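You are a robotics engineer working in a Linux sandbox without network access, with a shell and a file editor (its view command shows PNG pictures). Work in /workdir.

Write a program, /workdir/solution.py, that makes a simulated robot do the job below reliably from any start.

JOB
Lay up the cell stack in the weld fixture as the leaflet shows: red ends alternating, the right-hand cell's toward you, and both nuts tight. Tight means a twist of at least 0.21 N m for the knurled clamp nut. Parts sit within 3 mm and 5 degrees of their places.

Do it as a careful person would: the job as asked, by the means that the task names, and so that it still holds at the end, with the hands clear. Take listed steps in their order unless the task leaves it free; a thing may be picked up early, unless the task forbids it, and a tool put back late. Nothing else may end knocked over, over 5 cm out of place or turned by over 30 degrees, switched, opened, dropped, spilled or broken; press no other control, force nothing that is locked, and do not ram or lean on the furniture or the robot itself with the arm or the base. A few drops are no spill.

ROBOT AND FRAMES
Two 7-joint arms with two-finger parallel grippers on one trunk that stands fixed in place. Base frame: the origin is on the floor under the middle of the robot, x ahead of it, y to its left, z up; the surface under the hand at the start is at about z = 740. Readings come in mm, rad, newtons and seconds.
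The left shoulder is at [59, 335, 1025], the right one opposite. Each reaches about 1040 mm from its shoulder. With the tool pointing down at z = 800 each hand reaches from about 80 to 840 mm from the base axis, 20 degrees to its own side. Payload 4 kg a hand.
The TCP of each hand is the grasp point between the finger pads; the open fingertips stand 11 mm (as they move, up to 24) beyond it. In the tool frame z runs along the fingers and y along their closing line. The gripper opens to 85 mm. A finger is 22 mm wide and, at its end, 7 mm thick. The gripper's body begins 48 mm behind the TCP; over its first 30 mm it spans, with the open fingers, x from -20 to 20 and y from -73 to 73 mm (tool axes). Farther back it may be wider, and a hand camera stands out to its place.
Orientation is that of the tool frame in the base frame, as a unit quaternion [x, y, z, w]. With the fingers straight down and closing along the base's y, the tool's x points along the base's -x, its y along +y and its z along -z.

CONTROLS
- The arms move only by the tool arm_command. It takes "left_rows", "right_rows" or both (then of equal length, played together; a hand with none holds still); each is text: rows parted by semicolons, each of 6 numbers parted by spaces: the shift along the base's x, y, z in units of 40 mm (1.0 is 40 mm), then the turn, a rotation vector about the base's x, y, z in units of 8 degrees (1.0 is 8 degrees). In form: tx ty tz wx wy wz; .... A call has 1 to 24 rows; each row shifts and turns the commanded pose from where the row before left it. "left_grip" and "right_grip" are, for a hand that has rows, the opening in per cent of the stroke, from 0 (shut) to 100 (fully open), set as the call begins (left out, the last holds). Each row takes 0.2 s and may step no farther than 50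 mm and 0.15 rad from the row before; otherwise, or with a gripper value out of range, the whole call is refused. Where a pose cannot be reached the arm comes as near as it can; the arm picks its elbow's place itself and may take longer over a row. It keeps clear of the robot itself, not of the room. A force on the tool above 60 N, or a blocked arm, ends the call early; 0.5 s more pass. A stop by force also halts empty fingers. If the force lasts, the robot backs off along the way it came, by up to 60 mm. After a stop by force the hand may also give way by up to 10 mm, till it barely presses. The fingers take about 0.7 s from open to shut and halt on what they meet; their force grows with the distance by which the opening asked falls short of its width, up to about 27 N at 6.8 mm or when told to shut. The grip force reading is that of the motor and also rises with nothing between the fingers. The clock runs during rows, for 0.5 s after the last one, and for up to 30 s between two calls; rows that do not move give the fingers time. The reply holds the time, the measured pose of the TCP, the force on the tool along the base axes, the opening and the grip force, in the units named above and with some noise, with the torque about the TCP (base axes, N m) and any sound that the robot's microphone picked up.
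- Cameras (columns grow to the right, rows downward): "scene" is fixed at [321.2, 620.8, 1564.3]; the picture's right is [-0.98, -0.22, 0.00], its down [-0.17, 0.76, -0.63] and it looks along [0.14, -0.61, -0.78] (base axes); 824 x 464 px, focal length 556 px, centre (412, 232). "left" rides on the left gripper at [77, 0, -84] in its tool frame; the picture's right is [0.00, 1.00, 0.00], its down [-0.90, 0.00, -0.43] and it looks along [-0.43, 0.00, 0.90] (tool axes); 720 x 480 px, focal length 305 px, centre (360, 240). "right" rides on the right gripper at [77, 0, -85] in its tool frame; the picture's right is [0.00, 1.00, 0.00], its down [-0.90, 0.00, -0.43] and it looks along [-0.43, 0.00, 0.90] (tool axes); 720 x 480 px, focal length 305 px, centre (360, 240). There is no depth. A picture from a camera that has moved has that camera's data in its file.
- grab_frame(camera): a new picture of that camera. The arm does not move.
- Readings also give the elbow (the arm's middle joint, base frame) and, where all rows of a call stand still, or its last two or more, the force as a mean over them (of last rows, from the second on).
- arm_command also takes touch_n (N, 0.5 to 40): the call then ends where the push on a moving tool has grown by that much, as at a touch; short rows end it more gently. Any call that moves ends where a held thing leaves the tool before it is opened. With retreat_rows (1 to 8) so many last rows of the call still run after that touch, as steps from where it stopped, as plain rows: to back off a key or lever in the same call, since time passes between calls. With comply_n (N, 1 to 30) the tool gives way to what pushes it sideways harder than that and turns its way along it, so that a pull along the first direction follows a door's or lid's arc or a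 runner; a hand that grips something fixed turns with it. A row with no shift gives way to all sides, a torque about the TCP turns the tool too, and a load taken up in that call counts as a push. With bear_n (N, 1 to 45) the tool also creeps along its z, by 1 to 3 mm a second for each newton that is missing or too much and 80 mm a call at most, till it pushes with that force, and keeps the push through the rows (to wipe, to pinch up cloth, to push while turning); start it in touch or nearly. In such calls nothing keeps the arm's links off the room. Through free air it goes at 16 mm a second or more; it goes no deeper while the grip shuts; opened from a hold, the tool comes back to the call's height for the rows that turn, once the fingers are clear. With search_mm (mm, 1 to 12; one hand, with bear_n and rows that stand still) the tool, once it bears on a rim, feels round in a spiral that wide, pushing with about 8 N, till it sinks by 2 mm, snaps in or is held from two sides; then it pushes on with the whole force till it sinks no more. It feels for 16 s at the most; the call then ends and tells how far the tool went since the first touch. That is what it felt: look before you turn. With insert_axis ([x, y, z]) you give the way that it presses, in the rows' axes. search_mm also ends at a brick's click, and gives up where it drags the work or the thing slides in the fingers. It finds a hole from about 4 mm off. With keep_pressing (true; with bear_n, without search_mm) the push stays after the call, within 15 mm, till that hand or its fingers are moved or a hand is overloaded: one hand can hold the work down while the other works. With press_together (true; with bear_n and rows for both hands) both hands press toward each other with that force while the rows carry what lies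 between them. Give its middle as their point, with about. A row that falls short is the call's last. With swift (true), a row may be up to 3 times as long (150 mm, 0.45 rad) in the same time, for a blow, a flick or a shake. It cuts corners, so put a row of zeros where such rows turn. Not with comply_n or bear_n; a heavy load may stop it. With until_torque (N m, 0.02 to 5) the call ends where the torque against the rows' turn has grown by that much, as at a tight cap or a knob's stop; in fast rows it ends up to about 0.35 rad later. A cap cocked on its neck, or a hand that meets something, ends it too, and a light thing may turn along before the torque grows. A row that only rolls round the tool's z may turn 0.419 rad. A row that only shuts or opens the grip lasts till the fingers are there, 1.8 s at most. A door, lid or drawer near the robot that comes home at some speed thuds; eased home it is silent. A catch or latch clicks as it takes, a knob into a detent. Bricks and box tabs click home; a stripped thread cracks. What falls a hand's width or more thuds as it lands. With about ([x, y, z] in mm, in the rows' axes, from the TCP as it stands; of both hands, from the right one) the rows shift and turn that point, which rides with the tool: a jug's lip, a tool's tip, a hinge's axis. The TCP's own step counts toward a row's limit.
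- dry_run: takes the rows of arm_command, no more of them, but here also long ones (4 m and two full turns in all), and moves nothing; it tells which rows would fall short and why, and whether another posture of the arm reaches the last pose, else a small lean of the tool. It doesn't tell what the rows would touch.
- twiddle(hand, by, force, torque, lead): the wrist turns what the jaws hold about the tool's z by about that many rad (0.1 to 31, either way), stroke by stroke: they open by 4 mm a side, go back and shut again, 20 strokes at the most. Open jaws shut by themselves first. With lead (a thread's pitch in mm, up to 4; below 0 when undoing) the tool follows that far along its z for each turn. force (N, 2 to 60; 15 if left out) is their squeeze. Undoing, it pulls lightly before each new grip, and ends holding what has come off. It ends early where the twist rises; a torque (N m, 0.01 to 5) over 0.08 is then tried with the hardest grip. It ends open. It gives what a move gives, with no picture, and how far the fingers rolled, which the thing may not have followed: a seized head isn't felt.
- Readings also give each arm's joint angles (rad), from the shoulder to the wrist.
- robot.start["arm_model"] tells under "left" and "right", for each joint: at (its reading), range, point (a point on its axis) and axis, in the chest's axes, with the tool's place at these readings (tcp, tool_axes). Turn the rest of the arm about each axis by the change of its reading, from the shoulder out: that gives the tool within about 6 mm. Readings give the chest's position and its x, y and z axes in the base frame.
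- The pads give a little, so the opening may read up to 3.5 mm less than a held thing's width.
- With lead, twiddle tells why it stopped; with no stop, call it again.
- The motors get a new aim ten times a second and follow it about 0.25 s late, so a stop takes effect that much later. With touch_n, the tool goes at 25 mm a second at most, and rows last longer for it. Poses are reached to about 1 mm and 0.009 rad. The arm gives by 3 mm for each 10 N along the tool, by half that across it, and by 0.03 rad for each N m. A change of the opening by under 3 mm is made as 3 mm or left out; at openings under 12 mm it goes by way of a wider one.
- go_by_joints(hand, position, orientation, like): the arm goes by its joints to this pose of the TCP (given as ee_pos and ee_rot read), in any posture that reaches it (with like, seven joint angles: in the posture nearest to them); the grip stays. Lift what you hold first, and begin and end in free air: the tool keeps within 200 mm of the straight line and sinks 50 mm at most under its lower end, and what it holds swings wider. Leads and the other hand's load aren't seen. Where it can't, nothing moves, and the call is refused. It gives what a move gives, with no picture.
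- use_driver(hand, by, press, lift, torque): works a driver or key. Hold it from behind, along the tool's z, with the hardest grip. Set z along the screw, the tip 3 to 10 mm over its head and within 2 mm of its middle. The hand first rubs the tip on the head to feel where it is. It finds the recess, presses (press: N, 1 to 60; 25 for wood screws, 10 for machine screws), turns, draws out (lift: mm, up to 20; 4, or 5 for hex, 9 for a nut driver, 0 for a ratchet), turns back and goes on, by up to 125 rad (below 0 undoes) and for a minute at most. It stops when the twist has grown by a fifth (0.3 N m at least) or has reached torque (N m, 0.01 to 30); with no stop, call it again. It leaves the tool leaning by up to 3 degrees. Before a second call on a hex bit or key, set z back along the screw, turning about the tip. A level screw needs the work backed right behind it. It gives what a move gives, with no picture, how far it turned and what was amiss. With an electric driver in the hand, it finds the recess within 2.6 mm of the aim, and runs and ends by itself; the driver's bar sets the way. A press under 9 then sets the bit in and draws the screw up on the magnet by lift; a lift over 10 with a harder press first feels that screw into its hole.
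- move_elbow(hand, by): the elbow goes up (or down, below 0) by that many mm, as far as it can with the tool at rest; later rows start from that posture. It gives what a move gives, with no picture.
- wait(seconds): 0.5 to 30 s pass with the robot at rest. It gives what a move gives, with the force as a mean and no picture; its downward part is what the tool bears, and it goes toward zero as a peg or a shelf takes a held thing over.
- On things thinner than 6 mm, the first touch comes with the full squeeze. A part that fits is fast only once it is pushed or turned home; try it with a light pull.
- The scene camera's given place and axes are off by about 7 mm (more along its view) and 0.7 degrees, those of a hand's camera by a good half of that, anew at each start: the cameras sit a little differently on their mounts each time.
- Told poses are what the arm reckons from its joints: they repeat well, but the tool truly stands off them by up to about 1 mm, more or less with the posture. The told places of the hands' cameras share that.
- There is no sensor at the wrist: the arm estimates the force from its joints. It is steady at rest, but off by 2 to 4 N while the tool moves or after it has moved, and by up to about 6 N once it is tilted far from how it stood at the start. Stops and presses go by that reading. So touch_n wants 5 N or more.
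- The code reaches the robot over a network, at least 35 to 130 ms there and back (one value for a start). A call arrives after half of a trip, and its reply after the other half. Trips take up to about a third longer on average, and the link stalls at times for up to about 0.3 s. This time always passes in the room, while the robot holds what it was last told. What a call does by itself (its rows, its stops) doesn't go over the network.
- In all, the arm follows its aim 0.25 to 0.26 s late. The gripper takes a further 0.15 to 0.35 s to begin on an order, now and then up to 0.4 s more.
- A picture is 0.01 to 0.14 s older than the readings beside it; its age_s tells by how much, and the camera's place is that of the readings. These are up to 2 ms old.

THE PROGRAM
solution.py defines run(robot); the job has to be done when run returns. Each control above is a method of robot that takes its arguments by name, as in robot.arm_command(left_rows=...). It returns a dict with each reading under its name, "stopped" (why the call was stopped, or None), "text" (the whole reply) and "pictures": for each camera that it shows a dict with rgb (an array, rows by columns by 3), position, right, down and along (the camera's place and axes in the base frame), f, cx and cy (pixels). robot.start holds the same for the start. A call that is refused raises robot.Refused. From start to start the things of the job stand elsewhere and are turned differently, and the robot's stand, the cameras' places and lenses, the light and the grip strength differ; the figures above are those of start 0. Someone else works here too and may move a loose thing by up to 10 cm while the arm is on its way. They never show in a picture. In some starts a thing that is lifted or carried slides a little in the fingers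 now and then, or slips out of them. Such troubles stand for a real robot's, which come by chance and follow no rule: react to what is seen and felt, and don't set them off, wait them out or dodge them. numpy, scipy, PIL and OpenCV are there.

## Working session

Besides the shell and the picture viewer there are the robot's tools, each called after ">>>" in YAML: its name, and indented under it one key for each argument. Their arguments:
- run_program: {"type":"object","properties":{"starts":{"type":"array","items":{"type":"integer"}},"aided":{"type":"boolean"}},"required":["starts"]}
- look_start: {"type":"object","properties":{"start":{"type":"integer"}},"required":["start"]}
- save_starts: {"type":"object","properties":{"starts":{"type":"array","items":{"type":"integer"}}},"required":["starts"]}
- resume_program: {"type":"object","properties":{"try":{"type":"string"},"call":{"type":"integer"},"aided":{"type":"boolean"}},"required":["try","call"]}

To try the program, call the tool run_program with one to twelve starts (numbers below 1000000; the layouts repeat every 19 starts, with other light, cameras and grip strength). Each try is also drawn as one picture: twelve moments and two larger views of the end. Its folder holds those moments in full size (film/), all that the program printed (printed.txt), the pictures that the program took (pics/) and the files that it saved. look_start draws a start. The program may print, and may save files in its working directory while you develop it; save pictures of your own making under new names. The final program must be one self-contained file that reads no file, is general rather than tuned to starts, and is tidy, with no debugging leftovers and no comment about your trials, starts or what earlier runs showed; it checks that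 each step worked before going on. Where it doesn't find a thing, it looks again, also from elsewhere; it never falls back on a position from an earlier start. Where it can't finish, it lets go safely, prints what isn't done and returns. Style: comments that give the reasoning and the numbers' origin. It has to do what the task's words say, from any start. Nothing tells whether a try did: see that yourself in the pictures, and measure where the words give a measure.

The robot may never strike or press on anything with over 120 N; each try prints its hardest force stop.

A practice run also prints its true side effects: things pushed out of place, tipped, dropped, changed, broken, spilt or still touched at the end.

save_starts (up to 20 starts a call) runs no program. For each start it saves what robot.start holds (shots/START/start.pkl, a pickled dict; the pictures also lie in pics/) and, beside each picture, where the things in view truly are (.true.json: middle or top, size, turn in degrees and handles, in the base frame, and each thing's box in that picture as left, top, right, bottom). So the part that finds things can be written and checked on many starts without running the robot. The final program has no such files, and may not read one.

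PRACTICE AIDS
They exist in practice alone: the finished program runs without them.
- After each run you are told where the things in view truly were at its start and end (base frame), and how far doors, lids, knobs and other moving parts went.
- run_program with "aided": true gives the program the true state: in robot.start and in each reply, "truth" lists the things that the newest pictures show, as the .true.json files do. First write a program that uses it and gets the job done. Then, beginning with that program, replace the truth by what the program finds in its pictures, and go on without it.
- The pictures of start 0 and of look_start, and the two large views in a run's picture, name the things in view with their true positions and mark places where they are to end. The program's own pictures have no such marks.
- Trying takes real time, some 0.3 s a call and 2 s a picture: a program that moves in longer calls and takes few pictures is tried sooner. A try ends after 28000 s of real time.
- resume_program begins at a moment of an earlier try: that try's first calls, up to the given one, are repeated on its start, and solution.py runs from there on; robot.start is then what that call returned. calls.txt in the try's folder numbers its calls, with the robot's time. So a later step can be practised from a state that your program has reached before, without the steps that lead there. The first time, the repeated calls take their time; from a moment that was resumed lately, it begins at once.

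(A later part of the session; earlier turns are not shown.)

View /workdir/v/m.png

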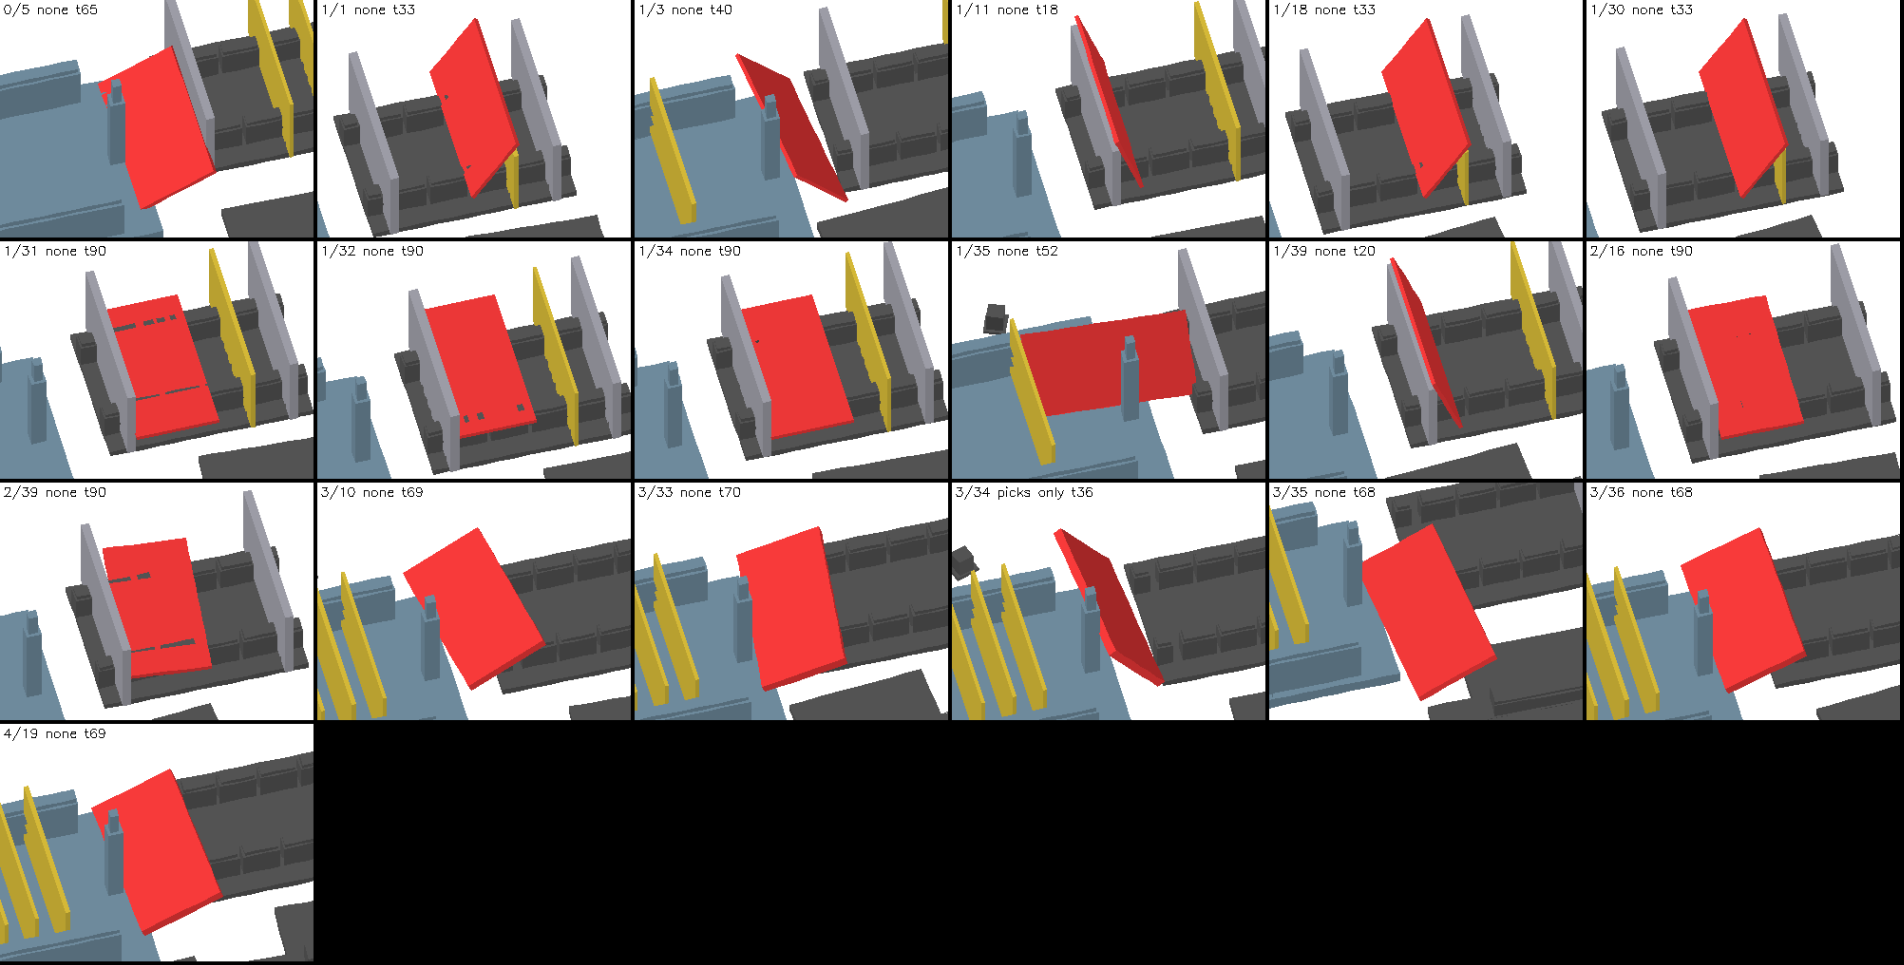

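```bash
cd /workdir; ls dev; wc -l dev/p*.py
```

```text
base.py
build.py
cv.py
dimfit.py
dims.py
e1.py
e2.py
e3.py
e4.py
e5.py
ed.py
fall.py
lib.py
lint.py
mkresume.py
mont.py
old_p20.txt
p10_core.py
p20_shape.py
p30_kinds.py
p40_view.py
p50_hand.py
p60_bench.py
p65_fallen.py
p70_plan.py
p80_job.py
p90_dbg.py
replay.py
resume_extra.py
t1.py
t10.py
t11.py
t12.py
t13.py
t14.py
t15.py
t2.py
t20.py
t21.py
t22.py
t23.py
t24.py
t25.py
t26.py
t27.py
t28.py
t29.py
t3.py
t30.py
t31.py
t32.py
t33.py
t34.py
t35.py
t36.py
t37.py
t4.py
t40.py
t41.py
t42.py
t43.py
t44.py
t5.py
t6.py
t7.py
t8.py
t9.py
tape.py
v0.py
v1.py
x_drop.py
    72 dev/p10_core.py
   202 dev/p20_shape.py
   257 dev/p30_kinds.py
   147 dev/p40_view.py
   186 dev/p50_hand.py
   247 dev/p60_bench.py
   108 dev/p65_fallen.py
   371 dev/p70_plan.py
   516 dev/p80_job.py
    83 dev/p90_dbg.py
  2189 total
```

```bash
cd /workdir/dev; cat p80_job.py
```

```text
# ---------------------------------------------------------------- the job

class Job:
    def __init__(self, robot):
        self.robot = robot
        self.hands = [Hand(robot, 'right'), Hand(robot, 'left')]
        self.bench = Bench()
        self.steps = make_steps()
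        self.places = [place for step in self.steps for place in step]
        self.fixture = None
        self.busy = None        # the hand that is out over the bench
        self.move = None        # the move that it is making

    # ------------------------------------------------------------ looking round

    def park(self, hand):
        hand.travel(stance([330, 400 * hand.sign, 1050, 0, 0, 50 * hand.sign]), OPEN)

    def use(self, hand):
        """Only one hand is over the bench at a time."""
        for other in self.hands:
            if other is not hand and self.busy in (other, None):
                self.park(other)
        self.busy = hand

    def look(self, hand, target, height, yaw, lean=0.0):
        """A picture of a point. It is of use even if the arm doesn't quite get there."""
        self.use(hand)
        for more in range(0, 200, 30):
            T = hand.overlooking(target, height + more, yaw, lean)
            if not self.bench.of(LEAFLET) or clearance([T], (OPEN,), solids(self.bench.others())) > 8:
                break
        with contextlib.suppress(Trouble):
            hand.travel(T, OPEN)
        return hand.picture()

    def spot_fixture(self, views):
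        """The fixture's rough pose from these pictures, or else from new ones of the bench."""
        stations = [(hand, np.array([x, 150 * hand.sign, BENCH_Z])) for x in (550, 400, 700) for hand in self.hands]
        while True:
            found = [one for view in views for one in guesses(view, FIXTURE, BENCH_Z, np.arange(-28, 29, 4), 1)]
            log('spot', [(round(s, 2), show(T)) for s, T in found])  # dbg
            if found:
                return max(found, key=lambda one: one[0])[1]
            if not stations:
                raise Trouble('the weld fixture is not to be seen')
            views = [self.look(*stations.pop(0), 380, 0)]

    def calibrate(self, hand, T):
        """Measures a hand's camera against the fixture, seen from three sides. A right fit
        meets about 0.7 of the edges."""
        for turn in (0, 15, 30):
            views = [self.look(hand, carry(T, (0, 0, 30)), 260, hand.sign * (yaw + turn), lean)
                     for yaw, lean in ((5, 15), (90, 0), (180, -20))]
            errors, T, quality = calibrate(views, self.spot_fixture(views[::-1][:1 + turn]))
            log('calibrated', hand.side, errors, quality, show(T))  # dbg
            if quality > 0.5:
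                break
        else:
            raise Trouble('the weld fixture could not be measured')
        if self.fixture is None:
            self.fixture = Thing(FIXTURE, pose((*T[:2, 3], BENCH_Z), yaw_of(T)), loose=False)
            self.bench.things.append(self.fixture)
        hand.errors = np.r_[errors, self.fixture.pose[:3, 3] - T[:3, 3]]
        for view in views:
            view.correct(hand.errors)
        return views

    def sweep(self, hand, turn=0):
        """Pictures of a hand's half of the bench: behind the fixture, the rack, and the front."""
        s, middle = hand.sign, self.fixture.pose[:3, 3]
        back, front = ((200, 420), (420, 170)) if s > 0 else ((0, -260), (-290, -60))
        stations = [((120, y, 0), 320, 180 - turn, -22) for y in back] + [((40, 270 * s, 50), 290, 5 + turn, 0)]
        stations += [((-150, y, 0), 320, 5 + turn, -8) for y in front]
        return [self.look(hand, middle + at, height, s * yaw, lean) for at, height, yaw, lean in stations]

    def survey(self):
        T = self.spot_fixture([View(self.robot.start['pictures'][hand.side], OPEN, hand.errors) for hand in self.hands])
        views = []
        for hand in self.hands:
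            views += self.calibrate(hand, T) + self.sweep(hand)
            T = self.fixture.pose
        self.bench.take_in(views)
        for rack in RACKS:
            self.bench.add_rack(rack, views)
        self.bench.add_leaflet(T)
        for hand in self.hands:
            hand.far_x = T[0, 3] + 120

    def search_round(self, kind, near):
        """Looks at a spot from four sides for a missing thing, standing or fallen. A true sighting
        of a fallen one scores 0.4 to 0.7, others up to 0.2; one far off the spot is looked at again."""
        for last in (False, True):
            hand = min(self.hands, key=lambda hand: norm(hand.shoulder - near) - 120 * (hand is self.busy))
            views = [self.look(hand, near, 280, hand.sign * yaw, 11) for yaw in (275, 185, 95, 5)]
            self.bench.take_in(views)
            if kind not in self.bench.missing():
                return True
            score, thing = fallen_sighting(views, kind, self.bench, near, 180)
            log('  sighting', kind.name, near, round(score, 2), show(thing.pose), 'TRUTH', true_near(views[-1].truth, kind, thing.pose) or true_all(views[-1].truth, kind))  # dbg
            if score > 0.3 and (last or norm(thing.middle[:2] - near[:2]) < 70):
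                self.bench.things.append(thing)
                return True
            if score < 0.12:
                break
            near = np.r_[thing.middle[:2], BENCH_Z]
        return False

    def search(self, kind):
        """Looks for a missing thing where one was lost, and then all over the bench."""
        if kind in self.bench.lost and self.search_round(kind, self.bench.lost.pop(kind)):
            return
        for turn in (0, 70):
            views = [view for hand in self.hands for view in self.sweep(hand, turn)]
            self.bench.take_in(views)
            if kind not in self.bench.missing() or any(self.search_round(kind, spot) for spot in hunches(views, kind, self.bench)):
                return

    # ------------------------------------------------------------ taking up

    def inspect(self, move):
        """Looks at a standing thing from close above, and tells whether all there is as was planned for."""
        hand, thing = move.hand, move.thing
        before, known = thing.pose, list(self.bench.things)
        yaw = hand.numbers(pick_pose(hand, move.grasp, before))[5]
        # From a little to one side, a tall thing shows its face, and with that its lean.
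        aside = pose(yaw=yaw)[:3, 1] * (55 if thing.kind.height > 50 else 0)
        aside *= np.sign(aside @ (hand.shoulder - thing.top))
        thing.views = [self.look(hand, thing.top + aside, 200, yaw, min(max(move.grasp.lean, -12), 12))]
        self.bench.check(thing.views[0], thing)
        self.bench.take_in(thing.views)
        change = inv(before) @ thing.pose
        log('  inspect', self.bench.things == known, show(change))  # dbg
        return self.bench.things == known and norm(change[:3, 3]) < 5 and norm(turn_of(change)) < 5

    def approach(self, move):
        """Brings the open fingers close to a thing, and measures it once more from there."""
        hand, grasp, thing = move.hand, move.grasp, move.thing
        kind, views, thing.views = thing.kind, thing.views, []
        hand.travel(pick_pose(hand, grasp, thing.pose) @ grasp.way[0], opening(grasp.width, PICK_PLAY))
        close = hand.picture()
        spread = (1.5, 1.5, 1.5, 1, 1, 1) if move.rescue else known_spread(kind)
        T, edges = settle([*views, close], kind, thing.pose, spread, 2.5, self.bench.others(thing))
        log('  hover', edges, round(colour_at(close, kind, T, True), 2), show(inv(thing.pose) @ T), show(T))  # dbg
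        if not move.rescue and edges[-1] * colour_at(close, kind, T, alone=True) < 0.25:
            raise Trouble('the %s is no longer where it was' % kind.name)
        thing.pose = move.origin = T

    def grab(self, move):
        """Feels the open fingers round a thing, and shuts them."""
        hand, grasp, thing = move.hand, move.grasp, move.thing
        tool = pick_pose(hand, grasp, thing.pose)
        way = [tool @ step for step in grasp.way]
        hand.move(way[0] @ pose(-3 * grasp.out))
        for n, goal in enumerate(way[1:]):
            if hand.feel(goal, 15.0 if n else 7.0) and (inv(goal) @ hand.tool)[:3, 3] @ grasp.out > 2.5:
                self.bench.snags.append(tool)
                hand.move(way[0])
                raise Trouble('the fingers met something beside the %s' % thing.kind.name)
            log('  way', bool(hand.reply['stopped']), show(inv(goal) @ hand.tool), hand.force) if move.rescue else 0  # dbg
        if grasp.sink and not hand.reply['stopped']:
            hand.feel(way[-1] @ pose(-grasp.sink * grasp.out), 5.0, 1.0)
        hand.grip(0)
        log('  gripped', hand.width, hand.reply[hand.side + '_finger_force'], hand.force, show(inv(tool) @ hand.tool))  # dbg
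        # The reading may be up to 3.5 mm under a held thing's width.
        if not max(grasp.width - 4, 0.5) < hand.width < grasp.width + 2.5:
            self.bench.snags.append(tool)
            hand.grip(opening(grasp.width, PICK_PLAY))
            hand.move(way[0])
            raise Trouble('the fingers did not shut on the %s as they should' % thing.kind.name)
        # The pads square the thing up, so only its place and its pitch between them are left open.
        T = inv(thing.pose @ grasp.frame) @ hand.tool
        hand.hold = grasp.frame @ pose((T[0, 3], 0, T[2, 3]), pitch=math.degrees(math.atan2(-T[0, 2], -T[2, 2]))) @ DOWN
        hand.load, hand.held_width, thing.loose = thing, hand.width, False
        note('gripped', move, hand.picture())  # dbg

    def lift(self, move):
        """A fallen thing may be caught under something, so it is lifted by feel."""
        hand, thing = move.hand, move.thing
        if not move.rescue:
            hand.move(shifted(hand.aim, 30 * Z), 10.0)
            return
        planner, start = Planner(self.hands, self.bench, thing), hand.aim
        if hand.feel(shifted(start, planner.way_out(move.grasp)), 16 + 10 * thing.kind.mass):
            self.bench.snags.append(start)
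            hand.feel(start)
            self.let_go(move, move.origin)
            raise Trouble('the %s is caught on something' % thing.kind.name)
        note('lifted', move, hand.picture())  # dbg
        move.origin = planner.refuge(hand, move.grasp, move.origin)

    def stand_up(self, move):
        """Tips a lying cell upright, bearing down a little so that its foot stays on the mat."""
        hand, arc = move.hand, rising(move.origin)
        hand.follow([hand.aim] + [shifted(T @ hand.hold, -min(n / 2, 1.5) * Z) for n, T in enumerate(arc)])
        self.let_go(move, arc[-1])

    # ------------------------------------------------------------ handing over

    def meet(self, move):
        """Holds the thing out where the other hand can take it, and gives that hand's move."""
        giver, taker = move.hand, self.hands[move.hand is self.hands[0]]
        planner = Planner(self.hands, self.bench, move.thing)
        for _, T, taking in planner.meetings(giver, giver.hold, giver.width, planner.takings(taker, move.place))[:12]:
            take, leave = T @ taking.grasp.pose, taking.goal @ taking.grasp.pose
            log('  meeting', show(T), gshow(taking.grasp), giver.numbers(T @ giver.hold), taker.numbers(take))  # dbg
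            if giver.allows([giver.aloft(giver.aim), T @ giver.hold]):
                giver.travel(T @ giver.hold)
                if taker.allows([take @ pose((0, 0, -100)), take]):
                    taking.origin = planner.refuge(taker, taking.grasp, move.origin)
                    return taking
        raise Trouble('the %s could not be handed over' % move.thing.kind.name)

    def hand_over(self, move):
        """Gives the thing to the other hand. As it may have swung in the first one, it is
        measured from there and from two places on the other's way."""
        taking = self.meet(move)
        giver, taker, thing, grasp = move.hand, taking.hand, move.thing, taking.grasp
        views, fingers = [giver.picture()], [(make_fingers(giver.width), giver.tool)]
        take = thing.pose @ grasp.pose
        aside = -60 * np.sign((inv(take) @ giver.tool @ pose((0, 0, -100)))[1, 3])
        try:
            for step, reach in ((pose((0, aside, -100)), 10), (grasp.way[0] @ pose(10 * grasp.out), 3)):
                taker.move(thing.pose @ grasp.pose @ step, width=grasp.width + 20)
                views.append(taker.picture())
                thing.pose, edges = tumbled_fit(views, thing.kind, thing.pose, reach, fingers)
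                log('  offered', round(edges, 2), show(inv(giver.tool @ inv(giver.hold)) @ thing.pose), 'TRUTH', true_near(views[-1].truth, thing.kind, thing.pose))  # dbg
            giver.hold = inv(thing.pose) @ giver.tool
            self.grab(taking)
        except Trouble:
            self.withdraw(taker)
            raise
        self.busy, self.move, giver.load = taker, taking, None
        giver.grip(opening(move.grasp.width, 20))
        self.withdraw(giver)
        return taking

    def withdraw(self, hand):
        hand.move(hand.aim @ pose((0, 0, -100)), 15.0)
        self.park(hand)

    # ------------------------------------------------------------ setting down

    def gauge(self, move, view):
        """Measures how the thing sits in the fingers."""
        hand, thing = move.hand, move.thing
        T = held_pose(view, thing.kind, thing.pose, move.grasp.frame)
        log('  in hand', show(inv(thing.pose @ move.grasp.frame) @ T @ move.grasp.frame), 'w', hand.width)  # dbg
        note('gauge', move, view, out=T)  # dbg
        thing.pose, hand.hold = T, inv(T) @ view.tool

    def sight(self, move):
        """Takes a picture, and from it measures both the thing and its goal, so that the
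        camera's and the arm's errors drop out. The busbars go by the carrier's windows."""
        view = move.hand.picture()
        # Close over the comb, a sheet's foot can't be told from the slot behind it.
        if move.thing.kind not in SHEETS:
            self.gauge(move, view)
        anchor = self.bench.of(CARRIER)[0] if move.thing.kind in BUSBARS else self.fixture
        T, (edges,) = settle([view], anchor.kind, anchor.pose, (1, 1, 1, 0.1, 0.1, 0.2), 2, self.bench.others(anchor),
                             pose(carry(anchor.pose, (0, 0, 60 * (anchor.kind is FIXTURE)))))
        seen = T @ inv(self.fixture.pose @ pose((0, 0, CARRIER_Z * (anchor.kind is CARRIER)))) @ move.goal
        log('  anchor', round(edges, 2), show(inv(move.goal) @ seen), 'miss', show(inv(seen) @ move.thing.pose))  # dbg
        return seen

    def let_go(self, move, T, loose=True):
        """Opens the fingers from a thing that is to rest at T, and draws them off it."""
        hand, grasp = move.hand, move.grasp
        move.thing.pose, move.thing.loose, hand.load = T, loose, None
        hand.grip(opening(grasp.width, PUT_PLAY))
        hand.move(hand.aim @ pose((grasp.depth + 10) * grasp.out), 8.0)

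    def set_down(self, move, T):
        """Sets a thing on the mat, or back in its rack, and lets go when that bears it."""
        hand = move.hand
        hand.travel(shifted(T @ hand.hold, 45 * Z))
        self.gauge(move, hand.picture())
        hand.move(shifted(T @ hand.hold, 35 * Z))
        hand.feel(shifted(T @ hand.hold, -4 * Z))
        log('  set down', show(inv(T) @ hand.tool @ inv(hand.hold)), hand.force)  # dbg
        self.let_go(move, T)

    def line_up(self, move, offset):
        """Brings the thing to just over its guides, and gives its goal as seen from there."""
        hand, entry = move.hand, move.place.entry
        # A sheet first stops where the camera sees its foot against the fixture's plain floor.
        first = (move.goal @ move.grasp.frame)[:3, :3] @ ((35, 0, 30) if move.thing.kind in SHEETS else (0, 0, 20))
        hand.travel(shifted(move.goal @ hand.hold, first + entry * Z))
        self.gauge(move, hand.picture())
        seen = shifted(move.goal, offset)
        # Small moves end up to 1 mm off, so it closes in till one ends well.
        for height in (12, 8, 5, 3):
            hand.move(shifted(seen @ hand.hold, (entry + height) * Z))
            seen = shifted(self.sight(move), offset)
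            miss = inv(seen) @ move.thing.pose
            if height < 12 and norm(miss[:2, 3]) < 0.5 and tilt_of(miss) < 0.5:
                break
        return seen

    def insert(self, move):
        """Feeds a thing into its place by feel. If it catches, it is lifted, measured again and
        tried a little to one side."""
        hand, place, kind = move.hand, move.place, move.thing.kind
        obstacles = solids(self.bench.others(move.thing))
        widths = move.grasp.width, opening(move.grasp.width, PUT_PLAY)
        for dx, dy in ((0, 0), (0, 0), (0, 0.8), (0, -0.8), (1, 0), (-1, 0)):
            seen = self.line_up(move, (dx, dy, 0))
            # Beside a neighbour the fingers can't follow a cell to the floor; it slides the last bit.
            short = next((z for z in range(25) if kind is not CELL
                          or clearance([shifted(move.goal @ hand.hold, z * Z)], widths, obstacles) > 1), 25)
            hand.feel(shifted(seen @ hand.hold, (short or -3) * Z), 8.0)
            left = (inv(seen) @ hand.tool @ inv(hand.hold))[2, 3]
            log('  fed', bool(hand.reply['stopped']), 'short', short, show(inv(seen) @ hand.tool @ inv(hand.hold)), hand.force)  # dbg
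            if left < short + min(place.entry / 2, 6):
                break
            log('  CAUGHT'); hand.picture()  # dbg
            hand.move(shifted(hand.aim, (place.entry + 20 - left) * Z), 8.0)
        else:
            raise Trouble('the %s did not go in' % place.name)
        place.move = move
        if kind is NUT:
            self.tighten(move)
        self.let_go(move, shifted(move.goal, -place.thread * Z), loose=False)

    def twiddle(self, hand, by, torque):
        """Turns a nut down, and tells whether the twist rose. The stud is M8, so 1.25 mm a turn."""
        hand.note(self.robot.twiddle(hand=hand.side, by=by, force=20, torque=torque, lead=1.25))
        hand.aim = hand.tool
        log('  twiddle', torque, hand.reply.get('fingers rolled'), hand.reply['stopped'], hand.numbers(hand.aim))  # dbg
        return bool(hand.reply['stopped'])

    def tighten(self, move):
        """Spins a nut down till it stops twice running at 0.3 N m. As the wrist's reading of a twist
        can be 0.2 N m off, it then gets a last turn up to 0.45 N m or till the pads slip."""
        hand, stops = move.hand, []
        hand.load = None
        tight = shifted(move.goal @ move.grasp.pose, -move.place.thread * Z)
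        while len(stops) < 8 and stops[-2:] != [True, True]:
            stops.append(self.twiddle(hand, 31, 0.3))
            # The open fingers go back onto the stud's axis, 3 mm up for the turns of the next call.
            level = pose(tight[:3, 3] + 3 * Z, yaw_of(hand.aim)) @ DOWN
            hand.follow([hand.aim, level, level])
        self.twiddle(hand, 1.5, 0.45)
        hand.unwind()

    def press(self, move):
        """Pushes a thing that stands proud down into its guides, one finger each side of its middle."""
        hand, thing = move.hand, move.thing
        tools = [thing.pose @ pose((0, 0, thing.kind.height + fingertip(45)), yaw_of(move.grasp.side) + turn) @ DOWN
                 for turn in (90, -90)]
        tool = min(tools, key=lambda tool: strain(hand, tool, thing.kind))
        hand.travel(shifted(tool, 8 * Z), 45)
        hand.feel(shifted(tool, (move.goal[2, 3] - thing.pose[2, 3] - 4) * Z), 14.0)
        hand.move(shifted(hand.aim, 25 * Z))

    def seated(self, move):
        """Looks whether a thing sits in its place, and measures it."""
        hand, thing, place = move.hand, move.thing, move.place
        seat = min(place.seats(self.fixture.pose), key=lambda T: norm(turn_of(inv(T) @ thing.pose)))
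        self.use(hand)
        yaw = hand.numbers(hand.aim if thing.kind is NUT else move.goal @ move.grasp.pose)[5]
        thing.views = [self.look(hand, thing.top + pose(yaw=yaw)[:3, 1] * aside, 170, yaw) for aside in (-45, 45)]
        return self.bench.seated(thing, seat, place.entry + place.thread)

    def confirm(self, move):
        """Checks a thing in its place, and helps it home if it stands proud. If it doesn't get
        there, it counts as loose again."""
        place, thing = move.place, move.thing
        for attempt in range(3):
            if self.seated(move):
                thing.views = []
                return
            over = norm(thing.pose[:2, 3] - move.goal[:2, 3]) < 4
            if thing not in self.bench.things or not over or thing.kind in BUSBARS or attempt == 2:
                break
            if thing.kind is NUT:
                move.hand.travel(thing.pose @ move.grasp.pose, opening(move.grasp.width, PICK_PLAY))
                self.tighten(move)
            else:
                self.press(move)
        place.move, thing.loose = None, True
        raise Trouble('the %s does not sit right' % place.name)

    # ------------------------------------------------------------ the steps

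    def choose(self, moves):
        """The cheapest of the moves that the arm's joints allow."""
        for move in sorted(moves, key=lambda move: move.cost)[:12]:
            hand, take, leave = move.hand, pick_pose(move.hand, move.grasp, move.thing.pose), move.goal @ move.grasp.pose
            self.use(hand)
            over = shifted(leave, (move.place.entry + 15 if move.place else 15) * Z)
            if hand.allows([hand.aloft(take), take, hand.aloft(take), hand.aloft(leave), over, leave]):
                return move
            log('  not allowed', hand.side, hand.numbers(take), hand.numbers(leave))  # dbg
        return None

    def best_move(self, planners, place):
        """A move in two parts takes longer, so it is weighed only where the direct ones are awkward."""
        moves = [move for planner in planners for move in planner.direct(place)]
        return (self.choose([move for move in moves if move.cost < AWKWARD])
                or self.choose([move for move in moves if move.cost >= AWKWARD]
                               + [move for planner in planners for move in planner.indirect(place)]))

    def plan(self, places):
        """The next move toward filling one of these places. What has fallen may be in the way of
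        the rest, so it goes first if it can."""
        bench = self.bench
        if not any(place.move for place in self.places):
            for thing in hemmed_in(self.hands, bench, self.fixture.pose, self.places):
                move = self.choose(Planner(self.hands, bench, thing).staging(next(p for p in self.places if p.kind is thing.kind)))
                if move:
                    return move
        kinds = [place.kind for place in places]
        for kind in bench.missing():
            if kind in kinds and kind in bench.lost or kind is kinds[0] and not bench.loose(kind):
                self.search(kind)
        planners = functools.lru_cache(None)(lambda thing: Planner(self.hands, bench, thing))
        for fallen, place in itertools.product((True, False), places):
            move = self.best_move([planners(thing) for thing in bench.loose(place.kind) if thing.fallen == fallen], place)
            if move:
                return move
        found = bench.loose(kinds[0])
        for thing in found:
            bench.forget(thing)
        raise Trouble('no %s %s' % (kinds[0].name, 'can be reached' if found else 'was found'))

    def advance(self, places):
        """Makes one move toward filling one of these places."""
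        move = self.move = self.plan(places)
        log(move.place.name if move.place else 'STAGE ' + move.thing.kind.name, 'RESCUE' * move.rescue, 'RELAY' * move.relay, move.hand.side, 'cost %.1f' % move.cost, gshow(move.grasp), show(move.thing.pose), '->', show(move.goal))  # dbg
        if not move.rescue and not self.inspect(move):
            return
        self.approach(move)
        self.grab(move)
        if move.grasp.use == 'raise':
            self.stand_up(move)
            return
        self.lift(move)
        if move.relay:
            move = self.hand_over(move)
        if move.place:
            self.insert(move)
            self.confirm(move)
        else:
            self.set_down(move, move.goal)

    def tidy_up(self):
        """After each move, done or not: what is still held is put down, and what has left the
        fingers, or lies and may have been stirred by them, will have to be found again."""
        move, self.move = self.move, None
        if move is None:
            return
        hand, thing = move.hand, move.thing
        if hand.load and not hand.lost_load():
            with contextlib.suppress(Trouble):
                self.set_down(move, move.origin)
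        if hand.load and not hand.lost_load():
            raise Trouble('the %s could not be put down' % thing.kind.name)
        if hand.load:
            thing.pose = hand.tool @ inv(hand.hold)
        if thing in self.bench.things and (hand.load or thing.fallen and not thing.views):
            self.bench.forget(thing)
        hand.load = None

    def work(self, step):
        """Fills the places of one step. They are all looked at again if there was trouble meanwhile,
        and in the last step, whose parts only lie in their windows."""
        troubles, doubtful = 0, list(step) * (step is self.steps[-1])
        for _ in range(8 * len(step) + 12):
            snapshot(self)  # dbg
            places = [place for place in step if not place.move]
            if not places and not doubtful:
                return
            try:
                if places:
                    self.advance(places)
                else:
                    self.confirm(doubtful.pop().move)
            except (Trouble, self.robot.Refused) as trouble:
                print('Trouble:', trouble)
                log('TROUBLE', trouble)  # dbg
                troubles, doubtful = troubles + 1, list(step)
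            self.tidy_up()
            if troubles > MOST_TROUBLES:
                break
        raise Trouble('a step could not be finished')

    def do(self):
        try:
            self.survey()
            for step in self.steps:
                self.work(step)
        except (Trouble, self.robot.Refused) as trouble:
            print('Giving up:', trouble)
        for hand in self.hands:
            with contextlib.suppress(Trouble, self.robot.Refused):
                self.park(hand)
        left = [place.name for place in self.places if not place.move]
        print('Not in place: ' + ', '.join(left) if left else 'The stack is laid up and both nuts are tight.')


MOST_TROUBLES = 9       # in one step


def run(robot):
    robot = Recorder(robot)  # dbg
    try:  # dbg
        Job(robot).do()  # dbg
    except Exception:  # dbg
        import traceback; log(traceback.format_exc()); print('CRASH')  # dbg
    finally:  # dbg
        robot.save()  # dbg
    return  # dbg
    Job(robot).do()
```

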